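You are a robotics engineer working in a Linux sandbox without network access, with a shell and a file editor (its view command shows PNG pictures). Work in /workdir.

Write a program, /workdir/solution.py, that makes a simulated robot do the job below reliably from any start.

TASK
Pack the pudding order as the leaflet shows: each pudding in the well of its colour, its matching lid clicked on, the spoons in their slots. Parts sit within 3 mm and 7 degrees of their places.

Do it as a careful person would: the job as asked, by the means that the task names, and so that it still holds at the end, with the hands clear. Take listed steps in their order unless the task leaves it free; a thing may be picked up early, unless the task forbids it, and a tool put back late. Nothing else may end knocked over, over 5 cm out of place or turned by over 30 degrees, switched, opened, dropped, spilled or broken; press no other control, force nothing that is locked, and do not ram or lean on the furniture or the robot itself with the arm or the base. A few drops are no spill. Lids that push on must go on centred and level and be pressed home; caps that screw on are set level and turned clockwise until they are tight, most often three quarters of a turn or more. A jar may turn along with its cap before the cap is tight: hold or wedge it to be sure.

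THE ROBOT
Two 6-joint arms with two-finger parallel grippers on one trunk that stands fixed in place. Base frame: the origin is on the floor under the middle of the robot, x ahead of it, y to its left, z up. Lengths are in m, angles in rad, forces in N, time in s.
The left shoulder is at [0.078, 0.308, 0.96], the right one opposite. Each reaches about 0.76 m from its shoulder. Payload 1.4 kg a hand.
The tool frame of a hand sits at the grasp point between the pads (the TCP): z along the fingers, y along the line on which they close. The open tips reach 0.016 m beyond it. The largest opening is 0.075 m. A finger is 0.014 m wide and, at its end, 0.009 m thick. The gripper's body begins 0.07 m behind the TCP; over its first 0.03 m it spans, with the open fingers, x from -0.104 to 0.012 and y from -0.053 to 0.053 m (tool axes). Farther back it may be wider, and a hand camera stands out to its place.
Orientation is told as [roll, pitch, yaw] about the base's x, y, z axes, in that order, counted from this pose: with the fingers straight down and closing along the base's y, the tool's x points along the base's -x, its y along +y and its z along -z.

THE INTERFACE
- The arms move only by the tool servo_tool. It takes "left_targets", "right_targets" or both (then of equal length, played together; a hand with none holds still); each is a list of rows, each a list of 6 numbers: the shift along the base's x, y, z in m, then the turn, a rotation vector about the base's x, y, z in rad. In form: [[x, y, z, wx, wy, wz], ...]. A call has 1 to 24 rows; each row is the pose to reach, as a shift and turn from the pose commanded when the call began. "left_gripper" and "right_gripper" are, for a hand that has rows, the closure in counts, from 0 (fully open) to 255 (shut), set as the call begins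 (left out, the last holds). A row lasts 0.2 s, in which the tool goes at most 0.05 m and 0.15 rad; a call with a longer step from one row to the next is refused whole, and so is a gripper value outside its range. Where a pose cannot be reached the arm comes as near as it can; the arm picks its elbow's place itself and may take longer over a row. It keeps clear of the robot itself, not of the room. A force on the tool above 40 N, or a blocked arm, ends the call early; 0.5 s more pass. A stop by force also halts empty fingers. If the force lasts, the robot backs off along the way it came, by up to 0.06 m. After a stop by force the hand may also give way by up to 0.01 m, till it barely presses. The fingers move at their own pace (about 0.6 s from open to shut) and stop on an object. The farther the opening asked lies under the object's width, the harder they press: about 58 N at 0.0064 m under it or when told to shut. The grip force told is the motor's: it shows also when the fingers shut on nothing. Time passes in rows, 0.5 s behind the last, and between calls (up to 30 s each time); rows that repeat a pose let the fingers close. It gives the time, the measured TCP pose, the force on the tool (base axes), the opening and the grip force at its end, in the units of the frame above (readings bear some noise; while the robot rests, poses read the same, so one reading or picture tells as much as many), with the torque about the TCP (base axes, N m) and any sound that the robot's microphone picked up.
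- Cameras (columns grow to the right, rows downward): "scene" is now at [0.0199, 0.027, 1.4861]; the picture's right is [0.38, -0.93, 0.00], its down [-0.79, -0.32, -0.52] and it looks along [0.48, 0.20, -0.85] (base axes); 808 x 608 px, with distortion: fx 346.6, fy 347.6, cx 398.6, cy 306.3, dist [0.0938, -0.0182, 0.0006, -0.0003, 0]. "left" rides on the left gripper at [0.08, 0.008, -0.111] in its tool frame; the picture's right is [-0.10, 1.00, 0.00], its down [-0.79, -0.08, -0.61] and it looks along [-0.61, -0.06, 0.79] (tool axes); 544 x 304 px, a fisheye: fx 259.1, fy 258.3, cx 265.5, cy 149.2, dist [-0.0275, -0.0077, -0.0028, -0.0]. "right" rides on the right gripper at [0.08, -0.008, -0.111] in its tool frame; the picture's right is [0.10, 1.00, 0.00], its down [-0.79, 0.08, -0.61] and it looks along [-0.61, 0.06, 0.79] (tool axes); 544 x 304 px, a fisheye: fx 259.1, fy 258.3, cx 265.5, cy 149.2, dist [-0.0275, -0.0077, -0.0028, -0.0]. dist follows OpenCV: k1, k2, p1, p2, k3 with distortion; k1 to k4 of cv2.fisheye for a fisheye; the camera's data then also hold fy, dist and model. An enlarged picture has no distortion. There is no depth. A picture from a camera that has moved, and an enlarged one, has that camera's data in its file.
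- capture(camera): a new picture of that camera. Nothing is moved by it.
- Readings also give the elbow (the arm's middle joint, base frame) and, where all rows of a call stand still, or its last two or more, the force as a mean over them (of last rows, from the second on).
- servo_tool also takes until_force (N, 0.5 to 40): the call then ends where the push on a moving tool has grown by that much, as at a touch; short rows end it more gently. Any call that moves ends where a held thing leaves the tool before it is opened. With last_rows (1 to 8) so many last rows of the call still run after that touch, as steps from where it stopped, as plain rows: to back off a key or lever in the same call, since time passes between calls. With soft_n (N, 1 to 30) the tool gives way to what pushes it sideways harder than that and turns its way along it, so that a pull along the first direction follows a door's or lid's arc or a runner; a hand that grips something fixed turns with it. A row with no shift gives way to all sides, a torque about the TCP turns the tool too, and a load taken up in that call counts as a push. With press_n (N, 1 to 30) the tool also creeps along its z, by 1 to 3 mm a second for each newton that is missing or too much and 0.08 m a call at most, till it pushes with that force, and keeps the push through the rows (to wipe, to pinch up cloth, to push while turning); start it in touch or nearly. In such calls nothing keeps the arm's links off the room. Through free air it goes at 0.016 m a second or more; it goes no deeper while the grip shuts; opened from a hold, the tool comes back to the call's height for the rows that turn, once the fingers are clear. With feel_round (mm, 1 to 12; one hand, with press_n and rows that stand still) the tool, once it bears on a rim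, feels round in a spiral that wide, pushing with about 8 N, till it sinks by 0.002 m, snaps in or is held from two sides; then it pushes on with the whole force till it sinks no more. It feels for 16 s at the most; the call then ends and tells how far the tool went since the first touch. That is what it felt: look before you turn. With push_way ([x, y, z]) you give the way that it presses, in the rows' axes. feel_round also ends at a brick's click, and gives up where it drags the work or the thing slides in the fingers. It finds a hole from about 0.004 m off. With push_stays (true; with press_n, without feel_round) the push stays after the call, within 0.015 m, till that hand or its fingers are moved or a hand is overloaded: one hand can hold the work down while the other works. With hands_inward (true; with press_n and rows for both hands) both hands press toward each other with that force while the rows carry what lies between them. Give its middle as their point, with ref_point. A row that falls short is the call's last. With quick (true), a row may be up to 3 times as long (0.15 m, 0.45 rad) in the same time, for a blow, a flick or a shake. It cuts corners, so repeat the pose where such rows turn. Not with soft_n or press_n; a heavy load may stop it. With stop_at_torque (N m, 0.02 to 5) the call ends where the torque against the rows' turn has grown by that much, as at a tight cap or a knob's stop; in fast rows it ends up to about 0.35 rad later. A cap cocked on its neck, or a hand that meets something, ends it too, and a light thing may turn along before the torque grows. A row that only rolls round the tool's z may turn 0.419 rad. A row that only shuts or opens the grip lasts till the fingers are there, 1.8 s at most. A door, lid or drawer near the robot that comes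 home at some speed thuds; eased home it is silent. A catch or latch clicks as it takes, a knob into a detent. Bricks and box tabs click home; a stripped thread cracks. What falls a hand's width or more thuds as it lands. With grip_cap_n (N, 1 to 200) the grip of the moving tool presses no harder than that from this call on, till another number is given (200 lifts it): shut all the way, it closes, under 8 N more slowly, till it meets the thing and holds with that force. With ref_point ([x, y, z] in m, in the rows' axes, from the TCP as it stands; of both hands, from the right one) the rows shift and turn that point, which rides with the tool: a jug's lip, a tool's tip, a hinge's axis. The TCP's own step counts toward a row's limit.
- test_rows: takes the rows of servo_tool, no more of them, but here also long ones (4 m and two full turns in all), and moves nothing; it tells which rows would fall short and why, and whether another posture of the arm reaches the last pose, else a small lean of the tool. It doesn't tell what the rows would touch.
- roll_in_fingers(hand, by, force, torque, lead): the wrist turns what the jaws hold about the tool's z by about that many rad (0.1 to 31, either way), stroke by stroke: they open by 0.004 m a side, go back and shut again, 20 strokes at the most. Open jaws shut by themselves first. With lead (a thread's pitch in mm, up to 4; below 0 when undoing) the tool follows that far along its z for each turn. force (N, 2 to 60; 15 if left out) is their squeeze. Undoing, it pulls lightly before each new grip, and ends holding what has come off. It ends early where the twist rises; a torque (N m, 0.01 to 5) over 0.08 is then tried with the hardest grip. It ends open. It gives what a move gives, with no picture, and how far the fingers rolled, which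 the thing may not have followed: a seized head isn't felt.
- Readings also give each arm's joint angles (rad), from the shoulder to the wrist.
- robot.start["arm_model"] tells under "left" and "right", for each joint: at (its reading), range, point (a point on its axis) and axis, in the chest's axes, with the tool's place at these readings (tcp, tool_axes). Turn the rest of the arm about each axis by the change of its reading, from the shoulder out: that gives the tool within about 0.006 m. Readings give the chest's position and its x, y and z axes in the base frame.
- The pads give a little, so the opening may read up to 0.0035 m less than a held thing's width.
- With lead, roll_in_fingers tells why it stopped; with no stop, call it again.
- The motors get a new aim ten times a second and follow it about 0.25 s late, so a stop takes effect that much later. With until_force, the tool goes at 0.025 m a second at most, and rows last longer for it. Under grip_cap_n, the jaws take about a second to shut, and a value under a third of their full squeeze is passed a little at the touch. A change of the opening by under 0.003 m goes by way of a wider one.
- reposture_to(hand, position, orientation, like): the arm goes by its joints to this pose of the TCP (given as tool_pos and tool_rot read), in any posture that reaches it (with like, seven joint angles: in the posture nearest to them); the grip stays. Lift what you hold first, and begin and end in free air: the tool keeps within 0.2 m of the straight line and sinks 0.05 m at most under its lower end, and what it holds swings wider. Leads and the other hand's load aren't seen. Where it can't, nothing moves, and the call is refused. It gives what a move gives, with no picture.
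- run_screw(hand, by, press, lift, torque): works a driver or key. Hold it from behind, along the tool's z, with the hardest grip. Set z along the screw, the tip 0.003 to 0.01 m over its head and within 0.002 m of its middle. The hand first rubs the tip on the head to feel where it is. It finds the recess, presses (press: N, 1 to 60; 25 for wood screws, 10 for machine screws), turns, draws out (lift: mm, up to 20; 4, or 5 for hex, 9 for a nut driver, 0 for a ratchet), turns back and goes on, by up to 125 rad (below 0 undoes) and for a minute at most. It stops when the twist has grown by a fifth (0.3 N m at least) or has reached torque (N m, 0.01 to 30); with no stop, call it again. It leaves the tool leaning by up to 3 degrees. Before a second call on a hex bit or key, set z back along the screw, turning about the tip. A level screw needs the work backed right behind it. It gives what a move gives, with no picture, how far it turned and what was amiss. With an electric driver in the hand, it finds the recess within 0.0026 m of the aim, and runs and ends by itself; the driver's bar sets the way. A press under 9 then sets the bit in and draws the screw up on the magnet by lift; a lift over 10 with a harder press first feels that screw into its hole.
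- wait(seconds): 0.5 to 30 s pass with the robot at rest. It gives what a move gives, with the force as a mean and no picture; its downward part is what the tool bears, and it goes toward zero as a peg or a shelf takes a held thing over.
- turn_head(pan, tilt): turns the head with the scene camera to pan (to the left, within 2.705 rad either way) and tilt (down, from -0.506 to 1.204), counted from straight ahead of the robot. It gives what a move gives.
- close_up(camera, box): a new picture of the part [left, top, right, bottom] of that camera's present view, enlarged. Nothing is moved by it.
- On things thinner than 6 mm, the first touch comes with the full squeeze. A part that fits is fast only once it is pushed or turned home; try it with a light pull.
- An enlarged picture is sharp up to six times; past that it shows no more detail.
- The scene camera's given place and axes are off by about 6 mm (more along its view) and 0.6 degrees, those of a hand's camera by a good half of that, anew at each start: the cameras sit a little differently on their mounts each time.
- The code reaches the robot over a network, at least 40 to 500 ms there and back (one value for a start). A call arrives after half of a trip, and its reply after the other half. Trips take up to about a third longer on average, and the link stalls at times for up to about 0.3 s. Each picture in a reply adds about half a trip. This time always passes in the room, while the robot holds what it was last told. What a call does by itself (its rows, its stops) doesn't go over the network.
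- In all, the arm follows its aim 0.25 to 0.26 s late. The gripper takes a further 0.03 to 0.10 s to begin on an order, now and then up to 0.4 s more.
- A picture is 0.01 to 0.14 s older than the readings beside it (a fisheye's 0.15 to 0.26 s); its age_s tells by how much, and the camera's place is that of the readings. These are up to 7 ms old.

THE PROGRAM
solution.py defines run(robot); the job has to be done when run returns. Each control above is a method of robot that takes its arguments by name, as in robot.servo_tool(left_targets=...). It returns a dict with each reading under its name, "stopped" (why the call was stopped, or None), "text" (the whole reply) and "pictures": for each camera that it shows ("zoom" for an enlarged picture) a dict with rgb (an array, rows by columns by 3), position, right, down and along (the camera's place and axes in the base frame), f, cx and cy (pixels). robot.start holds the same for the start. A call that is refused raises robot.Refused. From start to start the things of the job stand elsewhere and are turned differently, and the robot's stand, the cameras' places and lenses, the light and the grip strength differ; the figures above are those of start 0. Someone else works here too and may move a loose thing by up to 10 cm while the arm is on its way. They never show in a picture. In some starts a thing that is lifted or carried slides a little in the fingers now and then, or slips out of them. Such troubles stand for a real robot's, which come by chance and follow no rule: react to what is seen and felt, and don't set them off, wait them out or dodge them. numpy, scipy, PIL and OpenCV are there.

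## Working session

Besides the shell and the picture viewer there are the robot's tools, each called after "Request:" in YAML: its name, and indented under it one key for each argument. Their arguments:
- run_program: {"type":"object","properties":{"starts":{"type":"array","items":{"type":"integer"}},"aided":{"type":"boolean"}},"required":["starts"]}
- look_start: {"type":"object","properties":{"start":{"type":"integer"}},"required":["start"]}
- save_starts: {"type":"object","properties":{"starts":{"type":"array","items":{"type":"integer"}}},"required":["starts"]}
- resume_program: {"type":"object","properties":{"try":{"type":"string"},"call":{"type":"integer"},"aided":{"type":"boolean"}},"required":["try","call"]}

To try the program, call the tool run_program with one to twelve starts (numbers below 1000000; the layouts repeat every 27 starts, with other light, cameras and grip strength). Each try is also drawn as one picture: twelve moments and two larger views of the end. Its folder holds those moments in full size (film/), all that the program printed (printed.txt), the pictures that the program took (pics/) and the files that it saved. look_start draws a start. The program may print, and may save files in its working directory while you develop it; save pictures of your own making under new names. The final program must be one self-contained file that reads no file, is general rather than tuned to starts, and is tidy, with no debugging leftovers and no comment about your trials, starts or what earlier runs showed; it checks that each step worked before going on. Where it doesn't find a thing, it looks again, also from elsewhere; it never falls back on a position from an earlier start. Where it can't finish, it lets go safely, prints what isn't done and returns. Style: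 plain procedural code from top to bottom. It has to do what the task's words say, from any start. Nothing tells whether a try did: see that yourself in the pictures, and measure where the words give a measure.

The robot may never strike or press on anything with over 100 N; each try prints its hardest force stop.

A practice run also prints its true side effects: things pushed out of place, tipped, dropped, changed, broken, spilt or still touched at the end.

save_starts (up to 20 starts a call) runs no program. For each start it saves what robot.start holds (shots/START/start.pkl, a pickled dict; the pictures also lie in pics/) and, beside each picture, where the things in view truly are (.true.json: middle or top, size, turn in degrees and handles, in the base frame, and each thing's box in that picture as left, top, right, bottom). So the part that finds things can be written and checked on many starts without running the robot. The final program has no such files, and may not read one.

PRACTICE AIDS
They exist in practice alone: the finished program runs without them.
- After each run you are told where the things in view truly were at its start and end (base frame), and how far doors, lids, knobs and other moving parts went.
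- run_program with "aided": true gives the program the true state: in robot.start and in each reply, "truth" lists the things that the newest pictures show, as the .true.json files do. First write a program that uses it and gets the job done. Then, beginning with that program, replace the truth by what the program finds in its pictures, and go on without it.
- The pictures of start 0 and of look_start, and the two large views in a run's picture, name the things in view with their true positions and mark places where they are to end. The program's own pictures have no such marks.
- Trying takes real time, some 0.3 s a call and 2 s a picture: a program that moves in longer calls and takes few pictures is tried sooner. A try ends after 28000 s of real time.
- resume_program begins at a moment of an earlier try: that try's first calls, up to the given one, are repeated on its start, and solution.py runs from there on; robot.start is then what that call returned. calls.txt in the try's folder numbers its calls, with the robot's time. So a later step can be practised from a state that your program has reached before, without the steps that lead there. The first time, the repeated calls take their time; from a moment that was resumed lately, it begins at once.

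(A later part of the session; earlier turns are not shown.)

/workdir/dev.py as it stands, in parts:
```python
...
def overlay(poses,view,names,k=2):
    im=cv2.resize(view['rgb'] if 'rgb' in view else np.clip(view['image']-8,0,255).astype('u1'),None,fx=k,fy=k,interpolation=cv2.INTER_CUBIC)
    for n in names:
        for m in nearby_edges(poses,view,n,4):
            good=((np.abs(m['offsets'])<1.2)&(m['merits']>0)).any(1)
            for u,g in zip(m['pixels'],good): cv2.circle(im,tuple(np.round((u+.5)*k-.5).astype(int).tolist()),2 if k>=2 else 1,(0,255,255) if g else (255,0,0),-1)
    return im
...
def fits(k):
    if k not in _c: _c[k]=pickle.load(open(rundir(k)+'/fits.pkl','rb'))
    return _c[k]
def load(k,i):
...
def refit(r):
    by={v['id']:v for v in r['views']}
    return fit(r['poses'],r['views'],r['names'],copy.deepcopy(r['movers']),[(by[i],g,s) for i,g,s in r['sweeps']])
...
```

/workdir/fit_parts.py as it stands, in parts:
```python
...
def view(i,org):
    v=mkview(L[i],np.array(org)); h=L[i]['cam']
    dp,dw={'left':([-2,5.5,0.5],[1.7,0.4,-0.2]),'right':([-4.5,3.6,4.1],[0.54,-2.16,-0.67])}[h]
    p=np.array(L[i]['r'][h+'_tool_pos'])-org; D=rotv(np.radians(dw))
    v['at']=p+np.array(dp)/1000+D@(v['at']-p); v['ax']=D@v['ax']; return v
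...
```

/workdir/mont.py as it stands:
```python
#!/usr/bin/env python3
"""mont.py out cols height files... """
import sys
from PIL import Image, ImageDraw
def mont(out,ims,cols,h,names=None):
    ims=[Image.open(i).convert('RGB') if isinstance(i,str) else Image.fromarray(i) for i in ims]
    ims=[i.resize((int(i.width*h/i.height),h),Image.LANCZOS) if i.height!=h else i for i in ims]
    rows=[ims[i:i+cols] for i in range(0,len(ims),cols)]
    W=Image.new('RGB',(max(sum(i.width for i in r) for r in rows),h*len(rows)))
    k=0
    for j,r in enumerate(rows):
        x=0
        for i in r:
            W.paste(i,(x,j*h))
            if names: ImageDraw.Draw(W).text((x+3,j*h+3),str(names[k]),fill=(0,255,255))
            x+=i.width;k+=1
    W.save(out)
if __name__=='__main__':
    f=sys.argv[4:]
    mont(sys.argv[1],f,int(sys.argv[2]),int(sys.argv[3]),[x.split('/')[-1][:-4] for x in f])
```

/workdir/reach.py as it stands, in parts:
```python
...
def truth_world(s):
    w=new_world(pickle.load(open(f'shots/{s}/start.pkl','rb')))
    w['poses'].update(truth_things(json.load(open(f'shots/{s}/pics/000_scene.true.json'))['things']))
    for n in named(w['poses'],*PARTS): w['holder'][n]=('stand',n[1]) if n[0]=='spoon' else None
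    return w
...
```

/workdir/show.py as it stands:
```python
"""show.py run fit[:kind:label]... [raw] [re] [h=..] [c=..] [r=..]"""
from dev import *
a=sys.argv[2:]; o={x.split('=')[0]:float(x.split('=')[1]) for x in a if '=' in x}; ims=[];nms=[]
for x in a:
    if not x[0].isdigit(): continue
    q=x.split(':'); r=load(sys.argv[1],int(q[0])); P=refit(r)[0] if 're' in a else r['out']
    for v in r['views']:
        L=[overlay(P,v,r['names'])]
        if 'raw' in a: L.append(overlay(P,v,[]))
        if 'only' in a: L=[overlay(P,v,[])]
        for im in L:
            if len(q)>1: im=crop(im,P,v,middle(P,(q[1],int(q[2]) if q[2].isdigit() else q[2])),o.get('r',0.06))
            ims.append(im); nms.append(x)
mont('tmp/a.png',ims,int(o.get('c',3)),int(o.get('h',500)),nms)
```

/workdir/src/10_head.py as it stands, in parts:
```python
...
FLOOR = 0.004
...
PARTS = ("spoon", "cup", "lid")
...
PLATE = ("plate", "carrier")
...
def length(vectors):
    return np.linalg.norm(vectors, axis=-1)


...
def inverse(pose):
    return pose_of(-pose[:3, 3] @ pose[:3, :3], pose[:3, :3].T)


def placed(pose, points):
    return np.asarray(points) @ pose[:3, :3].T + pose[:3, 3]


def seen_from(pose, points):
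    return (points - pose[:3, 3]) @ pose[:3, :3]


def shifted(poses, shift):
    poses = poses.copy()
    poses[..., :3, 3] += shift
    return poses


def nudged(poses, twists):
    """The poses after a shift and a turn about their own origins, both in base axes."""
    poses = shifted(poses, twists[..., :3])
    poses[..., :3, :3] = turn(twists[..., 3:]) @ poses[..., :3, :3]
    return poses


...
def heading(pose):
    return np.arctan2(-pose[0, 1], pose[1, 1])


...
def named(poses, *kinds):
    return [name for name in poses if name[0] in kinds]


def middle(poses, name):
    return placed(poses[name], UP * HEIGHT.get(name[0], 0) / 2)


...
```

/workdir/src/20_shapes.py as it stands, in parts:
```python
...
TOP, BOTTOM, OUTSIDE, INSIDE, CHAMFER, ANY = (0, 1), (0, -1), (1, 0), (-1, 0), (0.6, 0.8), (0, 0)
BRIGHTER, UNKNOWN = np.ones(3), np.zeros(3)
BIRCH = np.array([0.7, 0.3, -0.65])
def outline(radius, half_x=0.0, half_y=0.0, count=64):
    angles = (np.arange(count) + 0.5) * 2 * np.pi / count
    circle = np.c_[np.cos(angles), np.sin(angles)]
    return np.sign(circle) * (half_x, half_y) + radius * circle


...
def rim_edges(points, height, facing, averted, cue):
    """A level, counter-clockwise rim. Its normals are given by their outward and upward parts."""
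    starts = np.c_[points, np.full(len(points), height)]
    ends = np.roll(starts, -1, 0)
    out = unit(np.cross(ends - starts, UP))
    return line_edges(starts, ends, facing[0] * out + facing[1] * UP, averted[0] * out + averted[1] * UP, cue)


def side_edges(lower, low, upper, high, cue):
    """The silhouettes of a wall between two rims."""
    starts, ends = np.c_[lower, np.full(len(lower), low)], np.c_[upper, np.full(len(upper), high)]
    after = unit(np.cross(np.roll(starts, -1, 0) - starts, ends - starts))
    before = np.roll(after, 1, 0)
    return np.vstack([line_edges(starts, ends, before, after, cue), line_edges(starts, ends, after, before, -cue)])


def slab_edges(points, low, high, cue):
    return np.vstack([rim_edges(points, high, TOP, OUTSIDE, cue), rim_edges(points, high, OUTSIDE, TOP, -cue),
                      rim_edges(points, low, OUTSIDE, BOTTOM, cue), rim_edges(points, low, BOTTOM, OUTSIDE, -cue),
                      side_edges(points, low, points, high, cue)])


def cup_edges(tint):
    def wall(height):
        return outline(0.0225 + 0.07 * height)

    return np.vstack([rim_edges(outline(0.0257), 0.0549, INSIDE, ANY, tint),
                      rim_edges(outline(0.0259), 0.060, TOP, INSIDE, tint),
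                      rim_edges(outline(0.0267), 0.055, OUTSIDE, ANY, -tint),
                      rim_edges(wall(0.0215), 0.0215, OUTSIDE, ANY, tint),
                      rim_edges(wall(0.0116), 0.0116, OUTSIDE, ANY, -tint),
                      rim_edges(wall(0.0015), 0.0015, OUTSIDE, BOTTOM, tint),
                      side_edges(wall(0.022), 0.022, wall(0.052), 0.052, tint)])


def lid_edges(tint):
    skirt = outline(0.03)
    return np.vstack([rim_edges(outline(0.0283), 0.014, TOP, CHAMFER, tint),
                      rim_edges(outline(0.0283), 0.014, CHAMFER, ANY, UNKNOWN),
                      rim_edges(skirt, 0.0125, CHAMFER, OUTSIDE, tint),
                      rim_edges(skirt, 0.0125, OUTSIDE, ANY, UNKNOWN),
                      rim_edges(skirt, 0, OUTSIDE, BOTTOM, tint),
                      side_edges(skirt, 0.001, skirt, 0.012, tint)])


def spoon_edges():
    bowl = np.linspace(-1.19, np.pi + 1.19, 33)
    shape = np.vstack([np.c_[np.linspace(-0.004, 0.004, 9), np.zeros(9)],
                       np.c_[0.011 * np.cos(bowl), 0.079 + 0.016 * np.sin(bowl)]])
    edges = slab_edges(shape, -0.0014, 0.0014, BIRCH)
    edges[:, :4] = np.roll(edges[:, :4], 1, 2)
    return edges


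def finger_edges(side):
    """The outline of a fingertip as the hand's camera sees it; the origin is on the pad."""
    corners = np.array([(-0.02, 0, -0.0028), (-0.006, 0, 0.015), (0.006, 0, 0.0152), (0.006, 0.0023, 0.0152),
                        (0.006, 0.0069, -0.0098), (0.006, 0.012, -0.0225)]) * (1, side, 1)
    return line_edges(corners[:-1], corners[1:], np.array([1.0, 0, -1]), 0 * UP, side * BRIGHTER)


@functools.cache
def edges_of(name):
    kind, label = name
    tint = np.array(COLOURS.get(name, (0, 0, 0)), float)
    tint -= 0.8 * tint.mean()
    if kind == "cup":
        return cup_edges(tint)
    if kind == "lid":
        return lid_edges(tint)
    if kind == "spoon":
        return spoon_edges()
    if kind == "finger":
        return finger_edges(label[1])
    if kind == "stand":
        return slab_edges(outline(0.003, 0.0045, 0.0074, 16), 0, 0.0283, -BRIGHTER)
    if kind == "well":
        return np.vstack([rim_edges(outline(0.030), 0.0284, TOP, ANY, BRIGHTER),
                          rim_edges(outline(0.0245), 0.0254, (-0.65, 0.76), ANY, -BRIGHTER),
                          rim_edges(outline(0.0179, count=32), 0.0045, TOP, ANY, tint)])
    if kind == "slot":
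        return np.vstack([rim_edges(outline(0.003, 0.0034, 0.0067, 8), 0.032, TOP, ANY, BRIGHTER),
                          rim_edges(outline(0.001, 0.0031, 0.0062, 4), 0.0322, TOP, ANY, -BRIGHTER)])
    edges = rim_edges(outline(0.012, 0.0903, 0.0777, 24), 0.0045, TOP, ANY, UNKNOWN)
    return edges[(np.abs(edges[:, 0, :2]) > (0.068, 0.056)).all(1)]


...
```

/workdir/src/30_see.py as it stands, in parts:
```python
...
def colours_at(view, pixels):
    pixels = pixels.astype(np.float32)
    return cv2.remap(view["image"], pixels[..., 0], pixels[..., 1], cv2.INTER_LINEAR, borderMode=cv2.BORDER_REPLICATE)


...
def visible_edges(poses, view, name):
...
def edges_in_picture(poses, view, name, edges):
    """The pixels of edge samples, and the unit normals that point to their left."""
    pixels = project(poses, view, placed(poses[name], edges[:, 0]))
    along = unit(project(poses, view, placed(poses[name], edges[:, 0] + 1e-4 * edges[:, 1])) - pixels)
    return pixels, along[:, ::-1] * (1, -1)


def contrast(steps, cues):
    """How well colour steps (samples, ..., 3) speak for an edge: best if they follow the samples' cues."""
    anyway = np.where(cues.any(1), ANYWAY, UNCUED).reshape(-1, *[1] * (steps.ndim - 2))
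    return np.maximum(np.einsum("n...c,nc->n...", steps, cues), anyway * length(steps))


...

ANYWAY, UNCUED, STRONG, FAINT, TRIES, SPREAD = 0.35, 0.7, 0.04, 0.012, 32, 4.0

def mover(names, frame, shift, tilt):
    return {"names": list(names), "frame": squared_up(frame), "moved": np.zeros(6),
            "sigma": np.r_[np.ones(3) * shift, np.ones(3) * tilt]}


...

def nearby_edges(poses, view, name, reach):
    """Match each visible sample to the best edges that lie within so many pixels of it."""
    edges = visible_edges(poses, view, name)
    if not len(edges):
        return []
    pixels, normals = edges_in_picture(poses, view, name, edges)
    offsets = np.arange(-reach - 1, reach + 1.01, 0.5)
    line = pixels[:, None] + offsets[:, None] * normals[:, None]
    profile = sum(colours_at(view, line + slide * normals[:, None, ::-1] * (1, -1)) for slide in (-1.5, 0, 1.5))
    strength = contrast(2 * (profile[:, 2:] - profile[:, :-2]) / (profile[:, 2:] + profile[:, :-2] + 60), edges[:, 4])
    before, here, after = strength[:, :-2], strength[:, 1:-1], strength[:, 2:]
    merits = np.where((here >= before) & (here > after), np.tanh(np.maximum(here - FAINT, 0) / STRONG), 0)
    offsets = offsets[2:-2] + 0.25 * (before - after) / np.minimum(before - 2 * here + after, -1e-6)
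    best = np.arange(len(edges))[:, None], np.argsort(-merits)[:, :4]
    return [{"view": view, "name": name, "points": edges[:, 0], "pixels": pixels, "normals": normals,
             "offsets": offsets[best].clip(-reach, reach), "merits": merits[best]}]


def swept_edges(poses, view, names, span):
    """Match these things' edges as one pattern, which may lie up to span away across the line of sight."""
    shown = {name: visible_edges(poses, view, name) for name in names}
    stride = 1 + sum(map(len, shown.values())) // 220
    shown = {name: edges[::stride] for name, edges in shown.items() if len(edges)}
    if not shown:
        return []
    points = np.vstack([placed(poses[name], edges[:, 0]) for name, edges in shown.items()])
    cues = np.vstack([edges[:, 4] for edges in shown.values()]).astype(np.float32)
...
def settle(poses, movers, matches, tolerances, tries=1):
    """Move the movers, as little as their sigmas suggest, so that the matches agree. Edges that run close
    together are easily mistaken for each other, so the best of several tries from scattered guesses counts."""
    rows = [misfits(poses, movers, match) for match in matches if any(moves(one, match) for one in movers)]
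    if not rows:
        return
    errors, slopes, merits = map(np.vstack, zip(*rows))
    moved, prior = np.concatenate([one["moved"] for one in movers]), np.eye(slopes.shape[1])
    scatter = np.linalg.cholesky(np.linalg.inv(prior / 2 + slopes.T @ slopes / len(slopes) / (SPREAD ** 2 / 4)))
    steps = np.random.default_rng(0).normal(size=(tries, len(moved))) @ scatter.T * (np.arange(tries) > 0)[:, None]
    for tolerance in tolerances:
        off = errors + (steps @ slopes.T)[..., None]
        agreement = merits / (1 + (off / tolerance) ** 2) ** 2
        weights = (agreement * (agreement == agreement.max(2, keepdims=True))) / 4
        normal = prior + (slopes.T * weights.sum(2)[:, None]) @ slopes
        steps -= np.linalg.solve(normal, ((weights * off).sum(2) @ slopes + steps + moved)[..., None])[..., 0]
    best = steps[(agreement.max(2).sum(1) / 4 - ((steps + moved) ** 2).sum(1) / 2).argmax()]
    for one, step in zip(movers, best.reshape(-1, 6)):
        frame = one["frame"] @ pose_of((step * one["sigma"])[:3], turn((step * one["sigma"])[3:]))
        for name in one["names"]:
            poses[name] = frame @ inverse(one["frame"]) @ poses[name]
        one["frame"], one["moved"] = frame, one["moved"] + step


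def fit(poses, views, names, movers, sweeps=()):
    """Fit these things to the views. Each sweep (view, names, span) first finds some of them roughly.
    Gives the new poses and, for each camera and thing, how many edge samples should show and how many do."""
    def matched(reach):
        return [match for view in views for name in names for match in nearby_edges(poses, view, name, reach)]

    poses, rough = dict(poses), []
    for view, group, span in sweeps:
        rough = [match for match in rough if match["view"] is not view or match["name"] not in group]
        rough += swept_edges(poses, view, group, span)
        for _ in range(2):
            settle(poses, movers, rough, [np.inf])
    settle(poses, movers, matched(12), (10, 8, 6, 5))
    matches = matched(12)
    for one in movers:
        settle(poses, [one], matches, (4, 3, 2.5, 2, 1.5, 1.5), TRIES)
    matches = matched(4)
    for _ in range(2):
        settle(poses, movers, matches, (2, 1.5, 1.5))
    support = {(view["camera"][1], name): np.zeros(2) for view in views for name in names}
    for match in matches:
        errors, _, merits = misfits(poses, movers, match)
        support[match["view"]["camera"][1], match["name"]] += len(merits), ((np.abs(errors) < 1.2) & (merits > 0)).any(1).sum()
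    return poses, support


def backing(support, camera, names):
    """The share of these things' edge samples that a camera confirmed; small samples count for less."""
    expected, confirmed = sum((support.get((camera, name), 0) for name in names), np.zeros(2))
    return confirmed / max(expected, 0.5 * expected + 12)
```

```bash
cd /workdir && python3 - <<'E'
s=open('src/20_shapes.py').read()
a=s.index('def cup_edges('); b=s.index('def finger_edges(')
s=s[:a]+'''def cup_edges(tint):
    def wall(height):
        return outline(0.0221 + 0.081 * height)

    return np.vstack([rim_edges(outline(0.0254), 0.0548, INSIDE, ANY, tint),
                      rim_edges(outline(0.0257), 0.06, TOP, INSIDE, tint),
                      rim_edges(outline(0.027), 0.0598, TOP, OUTSIDE, UNKNOWN),
                      rim_edges(wall(0.0547), 0.0547, OUTSIDE, ANY, -tint),
                      rim_edges(wall(0.022), 0.022, OUTSIDE, ANY, tint),
                      rim_edges(wall(0.0116), 0.0116, OUTSIDE, ANY, -tint),
                      rim_edges(wall(0.0), 0.001, OUTSIDE, BOTTOM, tint),
                      side_edges(wall(0.022), 0.022, wall(0.052), 0.052, tint)])


def lid_edges(tint):
    top, skirt = outline(0.0282), outline(0.03)
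    return np.vstack([rim_edges(top, 0.014, TOP, CHAMFER, tint), rim_edges(top, 0.014, CHAMFER, ANY, UNKNOWN),
                      rim_edges(skirt, 0.0123, CHAMFER, OUTSIDE, tint), rim_edges(skirt, 0.0123, OUTSIDE, ANY, UNKNOWN),
                      rim_edges(skirt, 0, OUTSIDE, BOTTOM, tint), side_edges(skirt, 0.001, skirt, 0.012, tint)])


def well_edges(tint):
    return np.vstack([rim_edges(outline(0.034), FLOOR, (1, 0.2), ANY, UNKNOWN),
                      side_edges(outline(0.034), FLOOR, outline(0.03), 0.028, UNKNOWN),
                      rim_edges(outline(0.03), 0.028, TOP, ANY, UNKNOWN),
                      rim_edges(outline(0.0269), 0.028, TOP, ANY, -BRIGHTER),
                      rim_edges(outline(0.0245), 0.025, (-0.65, 0.76), ANY, -BRIGHTER),
                      rim_edges(outline(0.018, count=32), FLOOR, TOP, ANY, tint)])


def spoon_edges():
    bowl = np.linspace(-1.19, np.pi + 1.19, 33)
    shape = np.vstack([np.c_[np.linspace(-0.0048, 0.0048, 9), np.zeros(9)],
                       np.c_[0.011 * np.cos(bowl), 0.0787 + 0.0159 * np.sin(bowl)]])
    edges = slab_edges(shape, -0.00135, 0.00135, BIRCH)
    edges[:, :4] = np.roll(edges[:, :4], 1, 2)
    return edges


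'''+s[b:]
a=s.index('    if kind == "cup":\n        return cup_edges'); b=s.index('    return edges[(np.abs(edges[:, 0, :2])')
s=s[:a]+'''    if kind in ("cup", "lid", "well"):
        return {"cup": cup_edges, "lid": lid_edges, "well": well_edges}[kind](tint)
    if kind == "spoon":
        return spoon_edges()
    if kind == "finger":
        return finger_edges(label[1])
    if kind == "stand":
        return slab_edges(outline(0.003, 0.0044, 0.0073, 16), 0, 0.0282, -BRIGHTER)
    if kind == "slot":
        return np.vstack([rim_edges(outline(0.003, 0.0035, 0.0069, 8), 0.0318, TOP, ANY, BRIGHTER),
                          rim_edges(outline(0.001, 0.0031, 0.0062, 4), 0.032, TOP, ANY, -BRIGHTER)])
    edges = rim_edges(outline(0.0123, 0.0901, 0.0777, 24), FLOOR, TOP, ANY, UNKNOWN)
'''+s[b:]
open('src/20_shapes.py','w').write(s)
E
cat > harness.py <<'E'
"""convergence from perturbed guesses, and false support.  harness.py runs stride [k=v ...]"""
import dev
from dev import *
for x in sys.argv[3:]:
    if '=' in x: setattr(dev,x.split('=')[0],eval(x.split('=')[1]))
L=[(k,i) for k in sys.argv[1].split(',') for i,r in enumerate(fits(k)) if any(v['camera'][1]!='scene' for v in r['views']) and r['names'][0][0]!='finger' and not (k=='10' and i>168 and i%3)][::int(sys.argv[2])]
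rng=np.random.default_rng(1); bad=n=0; TS={}; FS={}; t0=time.time(); errs=[]
for k,i in L:
    r=load(k,i); H=r['movers'][0]['names'][0]; arm=H[1]; by={v['id']:v for v in r['views']}; sw=[(by[j],g,s) for j,g,s in r['sweeps']]
    held=[x for x in r['movers'][0]['names'] if x[0] in PARTS]
    P0,s0=refit(r); v=r['views'][0]
    aim=placed(P0[H],[0,0,0.04]); free=[x for x in r['names'] if x not in held and s0[arm,x][0]>30]
    if not free: continue
    tgt=min(free,key=lambda x:length(middle(P0,x)-aim))
    for x in r['names']:
        if s0[arm,x][0]>30: TS.setdefault(x[0]+('H' if x in held else ''),[]).append(backing(s0,arm,[x]))
    def rel(P): return np.r_[seen_from(P[H],middle(P,tgt)),seen_from(P[H],P[held[0]][:3,3]) if held else np.zeros(3)]
    for t in range(2):
        P=dict(P0); mv=copy.deepcopy(r['movers']); tw=rng.normal(size=6)*np.repeat([0.003,0.008],3); D=nudged(P[H],tw)@inverse(P[H])
        for x in mv[0]['names']: P[x]=D@P[x]
        mv[0]['frame']=P[H]
        if held:
            D=P[H]@nudged(np.eye(4),rng.normal(size=6)*[.003,.001,.003,.01,.06,.01])@inverse(P[H]); P[held[0]]=D@P[held[0]]
            for m in mv[1:]:
                if m['names']==held: m['frame']=P[H]
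        P1,s1=fit(P,r['views'],r['names'],mv,sw); e=rel(P1)-rel(P0); n+=1; errs.append((length(e[:3]),length(e[3:])))
        if max(errs[-1])>0.001:
            bad+=1; print(k,i,tgt,held,np.round(e*1000,1),'sup',[(round(float(backing(s0,arm,[x])),2),round(float(backing(s1,arm,[x])),2)) for x in [tgt]+held],flush=True)
    # false support: a part put at a wrong place
    for x in [y for y in free+held if y[0] in PARTS][:2]:
        P=dict(P0); a=rng.uniform(0,6.3); P[x]=shifted(P[x],np.array([np.cos(a),np.sin(a),0])*rng.uniform(0.02,0.04))
        P1,s1=fit(P,[v],[x],[mover([x],P[x],0.003,0.03)])
        if s1[arm,x][0]>30: FS.setdefault(x[0],[]).append(backing(s1,arm,[x]))
print('bad',bad,'of',n,'median err',np.round(np.median(errs,0)*1000,2),'time',round(time.time()-t0))
for k,x in TS.items(): print('true',k,len(x),np.round(np.percentile(x,[0,3,10,50]),2))
for k,x in FS.items(): print('false',k,len(x),np.round(np.percentile(x,[50,90,97,100]),2))
E
export OMP_NUM_THREADS=1 OPENBLAS_NUM_THREADS=1; (python3 harness.py 11.31,9.0 2 > tmp/h1.txt &  python3 harness.py 11.36,10 2 > tmp/h2.txt; wait); cat tmp/h1.txt tmp/h2.txt
```

```text
11.31 39 ('slot', 0) [('spoon', 0)] [-0.  -0.   0.  -0.   8.2 -7.4] sup [(0.98, 1.0), (0.93, 0.46)]
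11.31 39 ('slot', 0) [('spoon', 0)] [-0.  -0.   0.   1.6  8.4  2.1] sup [(0.98, 1.0), (0.93, 0.51)]
11.31 45 ('spoon', 1) [] [ 0.6  0.1 -1.1  0.   0.   0. ] sup [(0.82, 0.85)]
11.31 53 ('slot', 2) [('spoon', 2)] [-0.  -0.  -0.1 -2.4  0.6 14.7] sup [(0.96, 0.94), (0.9, 0.9)]
11.31 74 ('cup', 'berry') [] [ 0.2  0.1 -6.7  0.   0.   0. ] sup [(0.99, 0.65)]
11.31 104 ('cup', 'cocoa') [('lid', 'cocoa')] [ 1.3 -2.4 -5.  -0.1  0.   0.1] sup [(0.84, 0.38), (0.95, 0.94)]
11.31 104 ('cup', 'cocoa') [('lid', 'cocoa')] [ 0.8  0.4 -1.7 -0.   0.   0. ] sup [(0.84, 0.97), (0.95, 0.94)]
11.31 109 ('cup', 'cocoa') [('lid', 'cocoa')] [-0.9 -0.2 -2.2 -0.  -0.   0. ] sup [(0.67, 0.5), (0.94, 0.92)]
11.31 109 ('cup', 'cocoa') [('lid', 'cocoa')] [ 1.3  0.6 -4.6 -0.  -0.   0.1] sup [(0.67, 0.95), (0.94, 0.94)]
11.31 113 ('cup', 'cocoa') [('lid', 'cocoa')] [ 0.3  0.1 -0.3 -8.5  0.4 -4.8] sup [(0.95, 0.87), (0.91, 0.43)]
9.0 45 ('well', 'mango') [('cup', 'mango')] [ 0.  -0.  -0.1 -4.1 -0.7 -3.4] sup [(0.94, 0.91), (0.97, 0.43)]
9.0 52 ('cup', 'mango') [('lid', 'mango')] [-0.1 -0.  -0.1  2.5  0.3 -2.2] sup [(0.96, 0.98), (0.92, 0.48)]
9.0 54 ('cup', 'mango') [('lid', 'mango')] [-1.6 -0.4  8.4 -0.  -0.   0. ] sup [(0.71, 0.65), (0.91, 0.92)]
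9.0 54 ('cup', 'mango') [('lid', 'mango')] [-0.1 -1.7 -0.5 -0.5 -0.1  0.7] sup [(0.71, 0.39), (0.91, 0.93)]
bad 14 of 78 median err [0.15 0.  ] time 72
true stand 10 [0.65 0.67 0.73 0.91]
true spoon 11 [0.18 0.24 0.38 0.88]
true cup 37 [0.67 0.68 0.74 0.94]
true plate 5 [0.03 0.13 0.37 0.97]
true well 76 [0.81 0.86 0.88 0.94]
true slot 17 [0.64 0.65 0.72 0.92]
true lid 27 [0.65 0.78 0.86 0.93]
true spoonH 2 [0.9  0.9  0.9  0.91]
true cupH 3 [0.94 0.94 0.94 0.95]
true lidH 13 [0.91 0.91 0.92 0.94]
false spoon 9 [0.11 0.37 0.46 0.49]
false cup 23 [0.17 0.32 0.36 0.38]
false lid 15 [0.08 0.14 0.22 0.27]
11.36 38 ('spoon', 0) [] [ 0.1 -0.2 -2.   0.   0.   0. ] sup [(0.94, 0.97)]
11.36 50 ('spoon', 2) [] [ 0.6 -0.1 -1.   0.   0.   0. ] sup [(0.79, 0.8)]
11.36 52 ('spoon', 0) [('spoon', 2)] [  0.    0.    0.1   9.9  -1.3 -10.2] sup [(0.85, 0.85), (0.75, 0.61)]
11.36 71 ('stand', 0) [('cup', 'cocoa')] [-0.9  1.7  3.1  0.  -0.  -0. ] sup [(0.97, 0.87), (0.88, 0.88)]
11.36 73 ('stand', 0) [('cup', 'cocoa')] [-0.5  0.7  1.1  0.7  0.1  2.6] sup [(1.0, 1.0), (0.64, 0.86)]
11.36 73 ('stand', 0) [('cup', 'cocoa')] [ 0.   0.1 -0.1 -2.2  0.7  7.5] sup [(1.0, 0.94), (0.64, 0.43)]
11.36 78 ('stand', 0) [('cup', 'cocoa')] [ 0.3 -0.6 -1.   0.  -0.  -0. ] sup [(0.97, 0.91), (0.82, 0.84)]
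11.36 81 ('stand', 0) [('cup', 'cocoa')] [ 0.8 -1.3 -2.3 -0.   0.  -0. ] sup [(0.97, 0.88), (0.86, 0.86)]
11.36 85 ('stand', 0) [('cup', 'cocoa')] [ 0.7 -1.1 -2.2  0.6 -0.   3. ] sup [(1.0, 0.95), (0.64, 0.69)]
11.36 85 ('stand', 0) [('cup', 'cocoa')] [ 0.6 -1.  -1.9  0.5  0.2  3.2] sup [(1.0, 0.95), (0.64, 0.88)]
11.36 105 ('lid', 'mango') [] [ 0.1  0.3 -1.   0.   0.   0. ] sup [(0.89, 0.92)]
11.36 105 ('lid', 'mango') [] [ 0.2  0.3 -1.1  0.   0.   0. ] sup [(0.89, 0.92)]
11.36 107 ('lid', 'mango') [] [4.6 1.7 5.7 0.  0.  0. ] sup [(0.2, 0.21)]
11.36 107 ('lid', 'mango') [] [ 0.7  0.6 -0.9  0.   0.   0. ] sup [(0.2, 0.17)]
11.36 120 ('lid', 'mango') [] [-2.5  0.9  3.8  0.   0.   0. ] sup [(0.19, 0.23)]
11.36 120 ('lid', 'mango') [] [1.6 0.9 1.6 0.  0.  0. ] sup [(0.19, 0.2)]
10 41 ('spoon', 1) [] [ 1.4  0.1 -2.9  0.   0.   0. ] sup [(0.95, 0.92)]
10 43 ('slot', 0) [('spoon', 1)] [ 0.   0.  -0.   0.   0.   4.3] sup [(0.94, 0.94), (0.94, 0.85)]
10 48 ('spoon', 0) [] [ 3.2 -4.2 -3.8  0.   0.   0. ] sup [(0.95, 0.27)]
10 51 ('spoon', 0) [('spoon', 2)] [ 0.   0.   0.1  0.5 -0.1  3.7] sup [(0.86, 0.81), (0.9, 0.85)]
10 56 ('spoon', 3) [] [ 0.4  0.1 -1.3  0.   0.   0. ] sup [(0.94, 0.88)]
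10 59 ('cup', 'matcha') [] [-0.7 -1.3  0.3  0.   0.   0. ] sup [(0.55, 0.63)]
10 61 ('cup', 'matcha') [] [0.6 0.9 0.1 0.  0.  0. ] sup [(0.95, 0.43)]
10 64 ('well', 'mango') [('cup', 'mango')] [ 0.   0.   0.  -2.8 -0.5  2.4] sup [(0.95, 0.95), (0.95, 0.54)]
10 107 ('cup', 'cocoa') [] [-1.8  5.4 -2.4  0.   0.   0. ] sup [(0.98, 0.33)]
10 246 ('cup', 'mango') [('lid', 'mango')] [ 0.6  0.3 -0.9  0.1  0.  -0. ] sup [(0.81, 0.82), (0.96, 0.95)]
10 252 ('cup', 'mango') [('lid', 'mango')] [ 0.5  0.2 -1.3 -0.1  0.1  0.1] sup [(0.82, 0.88), (0.95, 0.94)]
10 252 ('cup', 'mango') [('lid', 'mango')] [ 0.6  0.2 -1.3  0.  -0.  -0. ] sup [(0.82, 0.84), (0.95, 0.95)]
10 453 ('cup', 'berry') [('lid', 'berry')] [-0.  -0.  -0.2  4.3  0.4 -4.3] sup [(0.99, 1.0), (0.95, 0.54)]
bad 29 of 110 median err [0.19 0.  ] time 134
true stand 26 [0.67 0.72 0.77 0.94]
true spoon 32 [0.71 0.75 0.77 0.93]
true cup 39 [0.55 0.63 0.73 0.92]
true well 79 [0.37 0.49 0.83 0.94]
true slot 32 [0.68 0.69 0.72 0.89]
true lid 39 [0.19 0.27 0.76 0.89]
true spoonH 5 [0.65 0.67 0.69 0.86]
true plate 9 [0.48 0.53 0.64 0.98]
true cupH 9 [0.64 0.64 0.64 0.88]
true lidH 10 [0.88 0.89 0.91 0.94]
false spoon 27 [0.22 0.56 0.72 0.91]
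false lid 25 [0.11 0.29 0.32 0.35]
false cup 27 [0.17 0.24 0.25 0.27]
```

```bash
cd /workdir && python3 - <<'E'
s=open('src/30_see.py').read()
a=s.index('def nearby_edges('); b=s.index('def swept_edges(')
s=s[:a]+'''def nearby_edges(poses, view, name, reach):
    """Match each visible sample to the best edges that lie within that distance of it."""
    edges = visible_edges(poses, view, name)
    if not len(edges):
        return []
    pixels, normals = edges_in_picture(poses, view, name, edges)
    scale = view["f"] / seen_from(poses[view["camera"]], placed(poses[name], edges[:, 0]))[:, 2].mean()
    grain = max(1.0, GRAIN * scale)
    count = max(6, int(2 * reach * scale / grain)) + 2
    offsets = np.arange(-count, count + 1) / 2
    line = pixels[:, None] + grain * offsets[:, None] * normals[:, None]
    profile = sum(colours_at(view, line + slide * grain * normals[:, None, ::-1] * (1, -1)) for slide in (-1.5, 0, 1.5))
    strength = contrast(2 * (profile[:, 2:] - profile[:, :-2]) / (profile[:, 2:] + profile[:, :-2] + 60), edges[:, 4])
    before, here, after = strength[:, :-2], strength[:, 1:-1], strength[:, 2:]
    merits = np.where((here >= before) & (here > after), np.tanh(np.maximum(here - FAINT, 0) / STRONG), 0)
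    offsets = offsets[2:-2] + (0.25 * (before - after) / np.minimum(before - 2 * here + after, -1e-6)).clip(-0.5, 0.5)
    best = np.arange(len(edges))[:, None], np.argsort(-merits)[:, :PEAKS]
    return [{"view": view, "name": name, "points": edges[:, 0], "pixels": pixels, "normals": normals / grain,
             "offsets": offsets[best], "merits": merits[best]}]


'''+s[b:]
s=s.replace("ANYWAY, UNCUED, STRONG, FAINT, TRIES, SPREAD = 0.35, 0.7, 0.04, 0.012, 32, 4.0","ANYWAY, UNCUED, STRONG, FAINT, TRIES, SPREAD, GRAIN, PEAKS, REACH, TOL, BROAD, ROUNDS = 0.35, 0.7, 0.06, 0.012, 60, 8.0, 0.0003, 5, 0.007, (6, 4, 3, 2, 1.5, 1.5), 0, 2")
s=s.replace('''    settle(poses, movers, matched(12), (10, 8, 6, 5))
    matches = matched(12)
    for one in movers:
        settle(poses, [one], matches, (4, 3, 2.5, 2, 1.5, 1.5), TRIES)
    matches = matched(4)
''','''    if BROAD:
        settle(poses, movers, matched(REACH), (10, 8, 6, 5))
    for reach in (REACH, REACH / 2)[:ROUNDS]:
        matches = matched(reach)
        for one in movers:
            settle(poses, [one], matches, TOL, TRIES)
    matches = matched(0.0012)
''')
open('src/30_see.py','w').write(s)
s=open('dev.py').read().replace("nearby_edges(poses,view,n,4)","nearby_edges(poses,view,n,0.001)"); open('dev.py','w').write(s)
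s=open('harness.py').read()
s=s.replace("    P0,s0=refit(r);","    if 'nohs' in sys.argv: sw=[x for x in sw if not set(x[1])&set(held)]\n    P0,s0=best_ref(k,i,r,sw);")
s=s.replace("rng=np.random","""import shelve
def total(s): return sum(v[1]-0.3*v[0] for v in s.values())
def best_ref(k,i,r,sw):
    f=f'tmp/ref/{k}_{i}.pkl'
    if os.path.exists(f): return pickle.load(open(f,'rb'))
    o=max([fit(r['poses'],r['views'],r['names'],copy.deepcopy(r['movers']),x) for x in (sw,sw[:1],[])],key=lambda o:total(o[1])); pickle.dump(o,open(f,'wb')); return o
rng=np.random""",1)
s=s.replace("        if max(errs[-1])>0.001:\n","""        if total(s1)>total(s0)+15: pickle.dump((P1,s1),open(f'tmp/ref/{k}_{i}.pkl','wb'))
        worse=min(backing(s1,arm,[x])-backing(s0,arm,[x]) for x in [tgt]+held)<-0.1
        soft+=max(errs[-1])>0.001 and not worse
        if max(errs[-1])>0.001 and worse:
""").replace("bad=n=0","bad=n=soft=0").replace("'of',n,","'soft',soft,'of',n,").replace("for k,x in TS.items()","for k,x in TS.items() if 'stats' in sys.argv else ()").replace("for k,x in FS.items()","for k,x in FS.items()").replace("if y[0] in PARTS][:2]:","if y[0] in PARTS][:2*('stats' in sys.argv)]:").replace("    for t in range(2):","    rng=np.random.default_rng(i)\n    for t in range(2):")
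open('harness.py','w').write(s)
E
mkdir -p tmp/ref; cat > h.sh <<'E'
#!/bin/bash
export OMP_NUM_THREADS=1 OPENBLAS_NUM_THREADS=1; (python3 harness.py 11.31,9.0 2 "$@" > tmp/h1.txt &  python3 harness.py 11.36,10 3 "$@" > tmp/h2.txt; wait); cat tmp/h1.txt tmp/h2.txt
E
chmod +x h.sh; ./h.sh; ./h.sh nohs
```

```text
11.31 39 ('slot', 0) [('spoon', 0)] [ 0.   0.  -0.   0.3  2.7 -1.2] sup [(0.98, 1.0), (0.91, 0.45)]
bad 1 soft 8 of 78 median err [0.14 0.  ] time 123
11.36 78 ('stand', 0) [('cup', 'cocoa')] [ 3.  -0.7  1.5  0.   0.  -0. ] sup [(0.94, 0.73), (0.92, 0.93)]
11.36 82 ('stand', 0) [('cup', 'cocoa')] [ 0.7  2.2  1.7  0.   0.  -0. ] sup [(0.96, 0.55), (0.93, 0.94)]
11.36 85 ('stand', 0) [('cup', 'cocoa')] [ 1.2  0.6 -2.6  0.  -0.   0. ] sup [(1.0, 0.77), (0.89, 0.9)]
11.36 85 ('stand', 0) [('cup', 'cocoa')] [ 0.5 -1.1 -1.9 -0.   0.   0.1] sup [(1.0, 0.9), (0.89, 0.89)]
10 456 ('cup', 'berry') [('lid', 'berry')] [ 9.4 -0.1  8.1  0.  -0.  -0. ] sup [(0.99, 0.55), (0.99, 0.99)]
bad 5 soft 7 of 74 median err [0.18 0.  ] time 127
11.31 95 ('cup', 'cocoa') [('lid', 'cocoa')] [-1.6 -1.3  4.   0.   0.  -0. ] sup [(0.96, 0.77), (0.98, 0.98)]
11.31 111 ('cup', 'cocoa') [('lid', 'cocoa')] [ 0.4  0.2 -0.6 -4.3 -1.4 -1.8] sup [(0.96, 0.92), (0.98, 0.55)]
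11.31 113 ('cup', 'cocoa') [('lid', 'cocoa')] [ 0.3  0.2 -0.7  6.5 -0.2 -5.6] sup [(0.92, 1.0), (0.98, 0.67)]
bad 3 soft 7 of 78 median err [0.14 0.  ] time 59
11.36 78 ('stand', 0) [('cup', 'cocoa')] [ 2.9 -0.7  1.5  0.   0.  -0. ] sup [(0.94, 0.73), (0.92, 0.92)]
11.36 82 ('stand', 0) [('cup', 'cocoa')] [ 0.7  2.2  1.7  0.   0.  -0. ] sup [(0.96, 0.57), (0.93, 0.93)]
11.36 85 ('stand', 0) [('cup', 'cocoa')] [ 1.3  0.6 -2.6  0.  -0.   0. ] sup [(1.0, 0.77), (0.89, 0.9)]
11.36 85 ('stand', 0) [('cup', 'cocoa')] [ 0.5 -1.1 -1.9 -0.   0.   0.1] sup [(1.0, 0.9), (0.89, 0.89)]
10 456 ('cup', 'berry') [('lid', 'berry')] [ 7.7  2.4  4.2 -0.  -0.   0. ] sup [(0.99, 0.47), (0.99, 0.99)]
bad 5 soft 5 of 74 median err [0.16 0.  ] time 62
```

```bash
cd /workdir && for o in "TRIES=150" "TRIES=150 SPREAD=14" "BROAD=1" "TRIES=150 TOL=(10,7,5,3.5,2.5,2,1.5,1.5)" ; do echo "== $o"; ./h.sh $o | grep -v stand; done
```

```text
== TRIES=150
11.31 39 ('slot', 0) [('spoon', 0)] [ 0.   0.  -0.   0.4  2.7 -0.6] sup [(0.98, 1.0), (0.91, 0.46)]
bad 1 soft 8 of 78 median err [0.14 0.  ] time 77
10 456 ('cup', 'berry') [('lid', 'berry')] [ 7.7  2.3  4.2 -0.  -0.   0. ] sup [(0.99, 0.49), (0.99, 0.99)]
bad 5 soft 5 of 74 median err [0.16 0.  ] time 80
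== TRIES=150 SPREAD=14
bad 0 soft 8 of 78 median err [0.15 0.  ] time 79
10 456 ('cup', 'berry') [('lid', 'berry')] [ 7.7  2.3  4.2 -0.  -0.   0. ] sup [(0.99, 0.48), (0.99, 0.99)]
bad 5 soft 5 of 74 median err [0.17 0.  ] time 76
== BROAD=1
11.31 39 ('slot', 0) [('spoon', 0)] [ 0.   0.  -0.   0.8  2.6  3.3] sup [(0.98, 0.98), (0.91, 0.44)]
11.31 113 ('cup', 'cocoa') [('lid', 'cocoa')] [ 0.3  0.2 -0.7  5.5 -0.2 -4.3] sup [(0.92, 1.0), (0.98, 0.7)]
9.0 54 ('cup', 'mango') [('lid', 'mango')] [-1.4 -0.2 -7.1  0.1  0.  -0.1] sup [(1.0, 0.7), (0.97, 0.96)]
bad 3 soft 8 of 78 median err [0.14 0.  ] time 68
10 456 ('cup', 'berry') [('lid', 'berry')] [ 8.7 -0.6  9.6 -0.  -0.   0. ] sup [(0.99, 0.59), (0.99, 0.99)]
bad 5 soft 5 of 74 median err [0.17 0.  ] time 71
== TRIES=150 TOL=(10,7,5,3.5,2.5,2,1.5,1.5)
11.31 39 ('slot', 0) [('spoon', 0)] [ 0.   0.  -0.   0.8  5.6 -0.5] sup [(0.98, 1.0), (0.91, 0.37)]
bad 1 soft 7 of 78 median err [0.15 0.  ] time 89
10 456 ('cup', 'berry') [('lid', 'berry')] [ 7.6  2.3  4.4 -0.  -0.   0. ] sup [(0.99, 0.48), (0.99, 0.99)]
bad 5 soft 4 of 74 median err [0.17 0.  ] time 90
```

```bash
cd /workdir && export OMP_NUM_THREADS=1 OPENBLAS_NUM_THREADS=1; python3 show.py 10 456 re raw c=2 h=700; cp tmp/a.png tmp/b.png; python3 show.py 11.31 95 104 113 39 re c=3 h=560
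```

```text
(no output)
```

View /workdir/tmp/a.png

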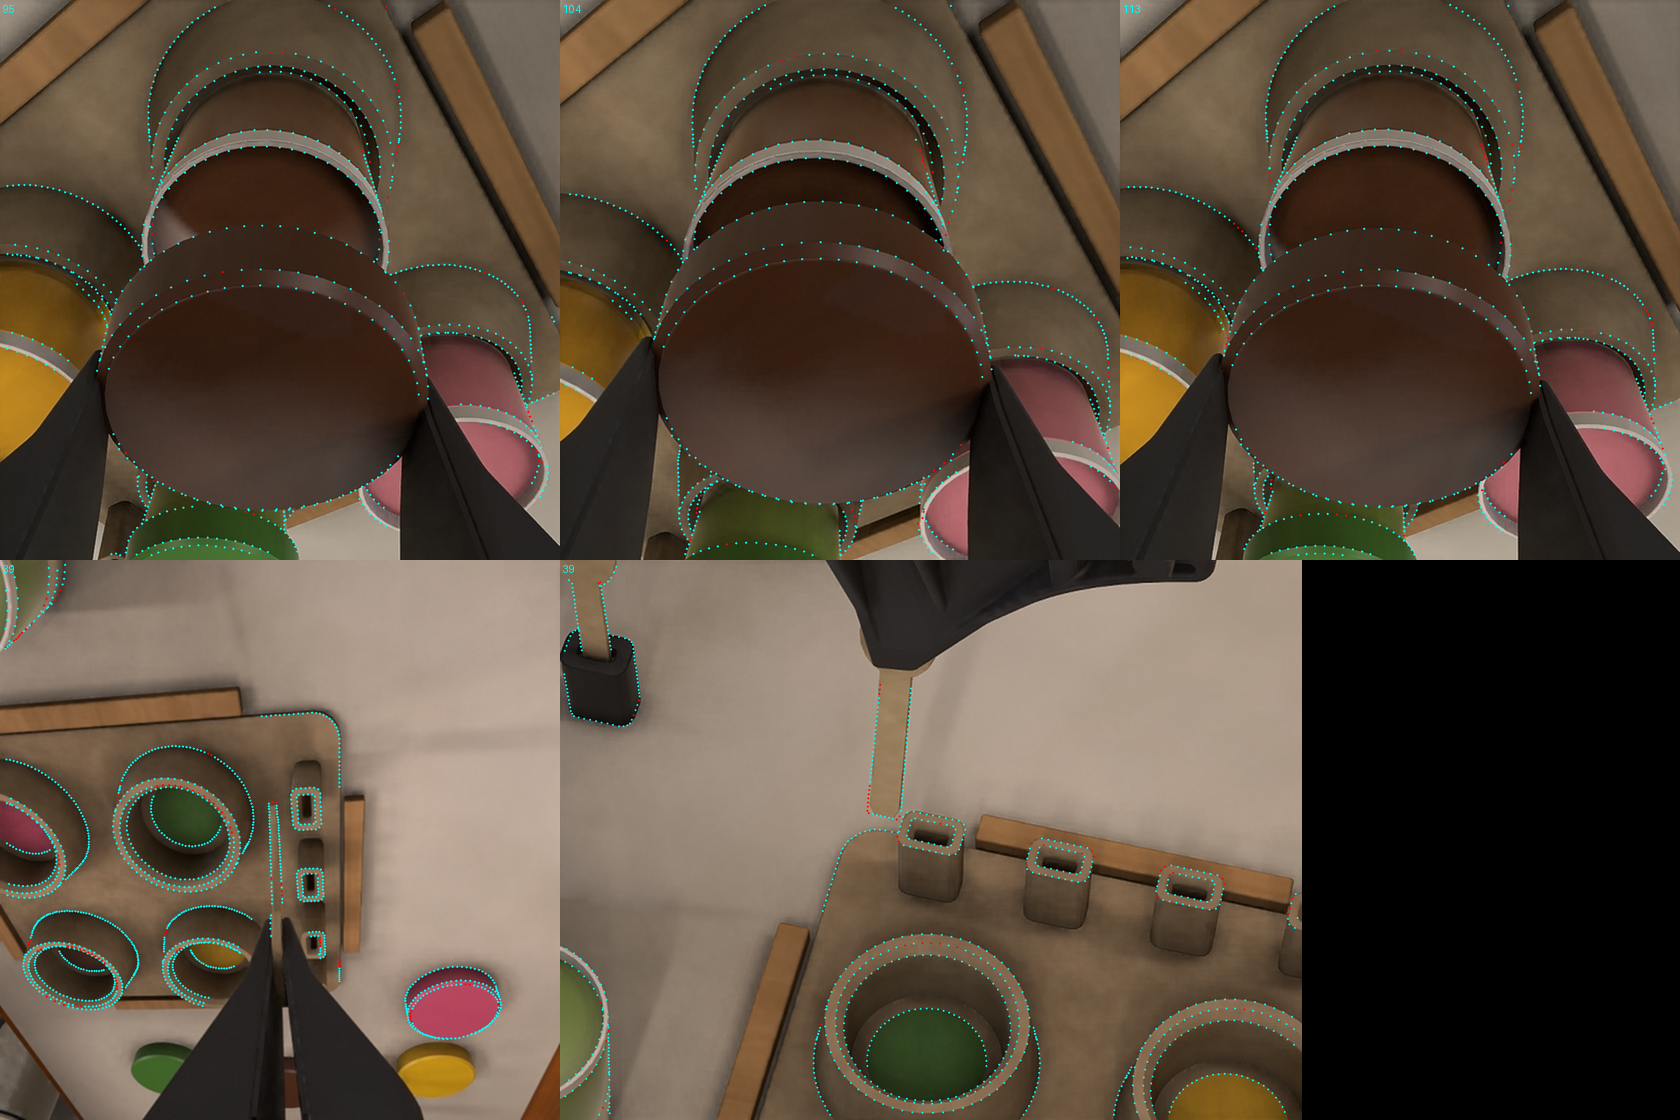

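```bash
cd /workdir && python3 - <<'E'
s=open('src/30_see.py').read()
import re
s=re.sub(r"ANYWAY, UNCUED, STRONG.*\n\n","",s)
s=s.replace("np.where(cues.any(1), ANYWAY, UNCUED)","np.where(cues.any(1), 0.35, 0.7)")
s=s.replace("GRAIN * scale","0.0003 * scale").replace("here - FAINT, 0) / STRONG","here - 0.012, 0) / 0.06").replace("[:, :PEAKS]","[:, :5]").replace("/ (SPREAD ** 2 / 4))","/ 36)")
s=s.replace('''    if BROAD:
        settle(poses, movers, matched(REACH), (10, 8, 6, 5))
    for reach in (REACH, REACH / 2)[:ROUNDS]:
        matches = matched(reach)
        for one in movers:
            settle(poses, [one], matches, TOL, TRIES)
''','''    for reach, tries in ((0.007, 120), (0.0035, 40)):
        matches = matched(reach)
        for one in movers:
            settle(poses, [one], matches, (6, 4, 3, 2, 1.5, 1.5), tries)
''')
open('src/30_see.py','w').write(s)
E
python3 - <<'E'
from reach import *
for s in (0,3,12,4,9):
    a,b=truth_world(s)['poses'],truth_world(s+27)['poses']
    print(s,max(length(a[n][:3,3]-b[n][:3,3]) for n in named(a,*PARTS,'plate') if n in b))
for s in (3,12,14,18,19,20,6):
    a=truth_world(s)['poses']; print(s,np.round(a[PLATE][:2,3],3),round(np.degrees(heading(a[PLATE]))),{n[0][0]+str(n[1])[:3]:np.round(a[n][:2,3],3).tolist() for n in named(a,*PARTS)})
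E
cat tmp/why.py; python3 - <<'E'
import cv2,sys
sys.path.insert(0,'/workdir')
from mont import mont
mont('/workdir/tmp/a.png',[cv2.imread(f'/workdir/shots/{s}/pics/000_scene.png')[...,::-1].copy() for s in (3,12,14,18)],2,600,['3','12','14','18'])
E
```

```text
0 0.0
3 0.0
12 0.0010000000000000009
4 0.0
9 0.0
3 [ 0.453 -0.014] -45 {'s0': [0.714, 0.064], 's1': [0.672, 0.021], 's2': [0.417, -0.233], 's3': [0.375, -0.276], 'cmat': [0.534, 0.173], 'cman': [0.776, 0.122], 'cber': [0.587, 0.287], 'ccoc': [0.639, 0.147], 'lmat': [0.332, -0.172], 'lman': [0.533, -0.21], 'lber': [0.371, -0.365], 'lcoc': [0.297, -0.318]}
12 [0.523 0.056] -45 {'s0': [0.785, 0.134], 's1': [0.742, 0.092], 's2': [0.488, -0.163], 's3': [0.445, -0.205], 'cmat': [0.553, 0.28], 'cman': [0.658, -0.041], 'cber': [0.764, 0.29], 'ccoc': [0.581, -0.107], 'lmat': [0.504, -0.216], 'lman': [0.357, -0.163], 'lber': [0.424, -0.05], 'lcoc': [0.272, -0.088]}
14 [ 0.453 -0.085] -45 {'s0': [0.714, -0.007], 's1': [0.672, -0.049], 's2': [0.417, -0.304], 's3': [0.375, -0.346], 'cmat': [0.478, 0.123], 'cman': [0.71, -0.103], 'cber': [0.783, 0.062], 'ccoc': [0.617, 0.205], 'lmat': [0.286, -0.355], 'lman': [0.53, 0.031], 'lber': [0.543, -0.278], 'lcoc': [0.202, -0.23]}
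18 [ 0.453 -0.014] -45 {'s0': [0.714, 0.064], 's1': [0.672, 0.021], 's2': [0.417, -0.233], 's3': [0.375, -0.276], 'cmat': [0.498, 0.161], 'cman': [0.653, -0.078], 'cber': [0.755, 0.191], 'lmat': [0.358, -0.129], 'lman': [0.265, -0.095], 'lber': [0.548, -0.179], 'lcoc': [0.294, -0.351]}
19 [ 0.453 -0.014] -45 {'s0': [0.714, 0.064], 's1': [0.672, 0.021], 's2': [0.417, -0.233], 's3': [0.375, -0.276], 'cmat': [0.613, 0.073], 'cman': [0.701, -0.073], 'cber': [0.574, 0.206], 'ccoc': [0.538, -0.21], 'lmat': [0.301, -0.071], 'lman': [0.353, -0.163], 'lber': [0.466, -0.26], 'lcoc': [0.328, -0.339]}
20 [ 0.417 -0.05 ] -45 {'s0': [0.679, 0.028], 's1': [0.636, -0.014], 's2': [0.382, -0.269], 's3': [0.339, -0.311], 'cmat': [0.494, 0.12], 'cman': [0.759, 0.021], 'cber': [0.666, -0.085], 'ccoc': [0.557, 0.202], 'lmat': [0.281, -0.263], 'lman': [0.454, -0.249], 'lber': [0.559, -0.147], 'lcoc': [0.368, -0.206]}
6 [ 0.453 -0.085] -45 {'s0': [0.714, -0.007], 's1': [0.672, -0.049], 's2': [0.417, -0.304], 's3': [0.375, -0.346], 'cmat': [0.534, 0.073], 'cman': [0.643, 0.255], 'cber': [0.692, 0.071], 'ccoc': [0.522, 0.174], 'lmat': [0.426, -0.419], 'lman': [0.523, -0.281], 'lber': [0.366, -0.269], 'lcoc': [0.202, -0.23]}
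import sys; sys.path.insert(0,'.')
from reach import *
def why(w,n,arm):
    P=w['poses']; site=site_of(w,n); print(n,np.round(P[n][:3,3],3))
    o=(site['pose'][:3,3]-ARM_BASE[arm]); az=np.arctan2(o[1],o[0])
    for g in grasps(n[0]):
        t=round(np.degrees(np.arccos(-g['tool'][2,2])))
        if t<57: continue
        line=[]
        for a in ([az+np.radians(x) for x in (-15,0,15)] if n[0]!='spoon' else [0,np.pi]):
            T=(site['pose']@spin(a)@g['tool'])[None]; sp=hand_spheres(opening_for(g,0.011)); ap=arm_posture(arm,T)
            gaps={m:clearance({PLATE:P[PLATE],m:P[m]},T,sp,[] if m==PLATE else [PLATE])[0] for m in named(P,*CARRIER,'stand',*PARTS) if m not in (n,site['holder'])}
            m=min(gaps,key=gaps.get); line.append(f"spare {ap['spare'][0]*1000:.0f} j {np.round(ap['joints'][0,3:],1)} gap {gaps[m]*1000:.0f} {m[0]}{m[1]}")
        print(t,g['width'],round(g['tool'][0,3]*1000),' | '.join(line))
for s,n,arm,gone in ((3,('cup','mango'),'left',[('cup','matcha')]),(14,('cup','berry'),'right',[('cup',f) for f in('matcha','mango','cocoa')]),(14,('cup','berry'),'left',[('cup',f) for f in('matcha','mango','cocoa')]),(12,('spoon',0),'left',[])):
    w=truth_world(s)
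    for m in named(w['poses'],'spoon')+gone:
        if m!=n: w['poses'].pop(m)
    why(w,n,arm)
```

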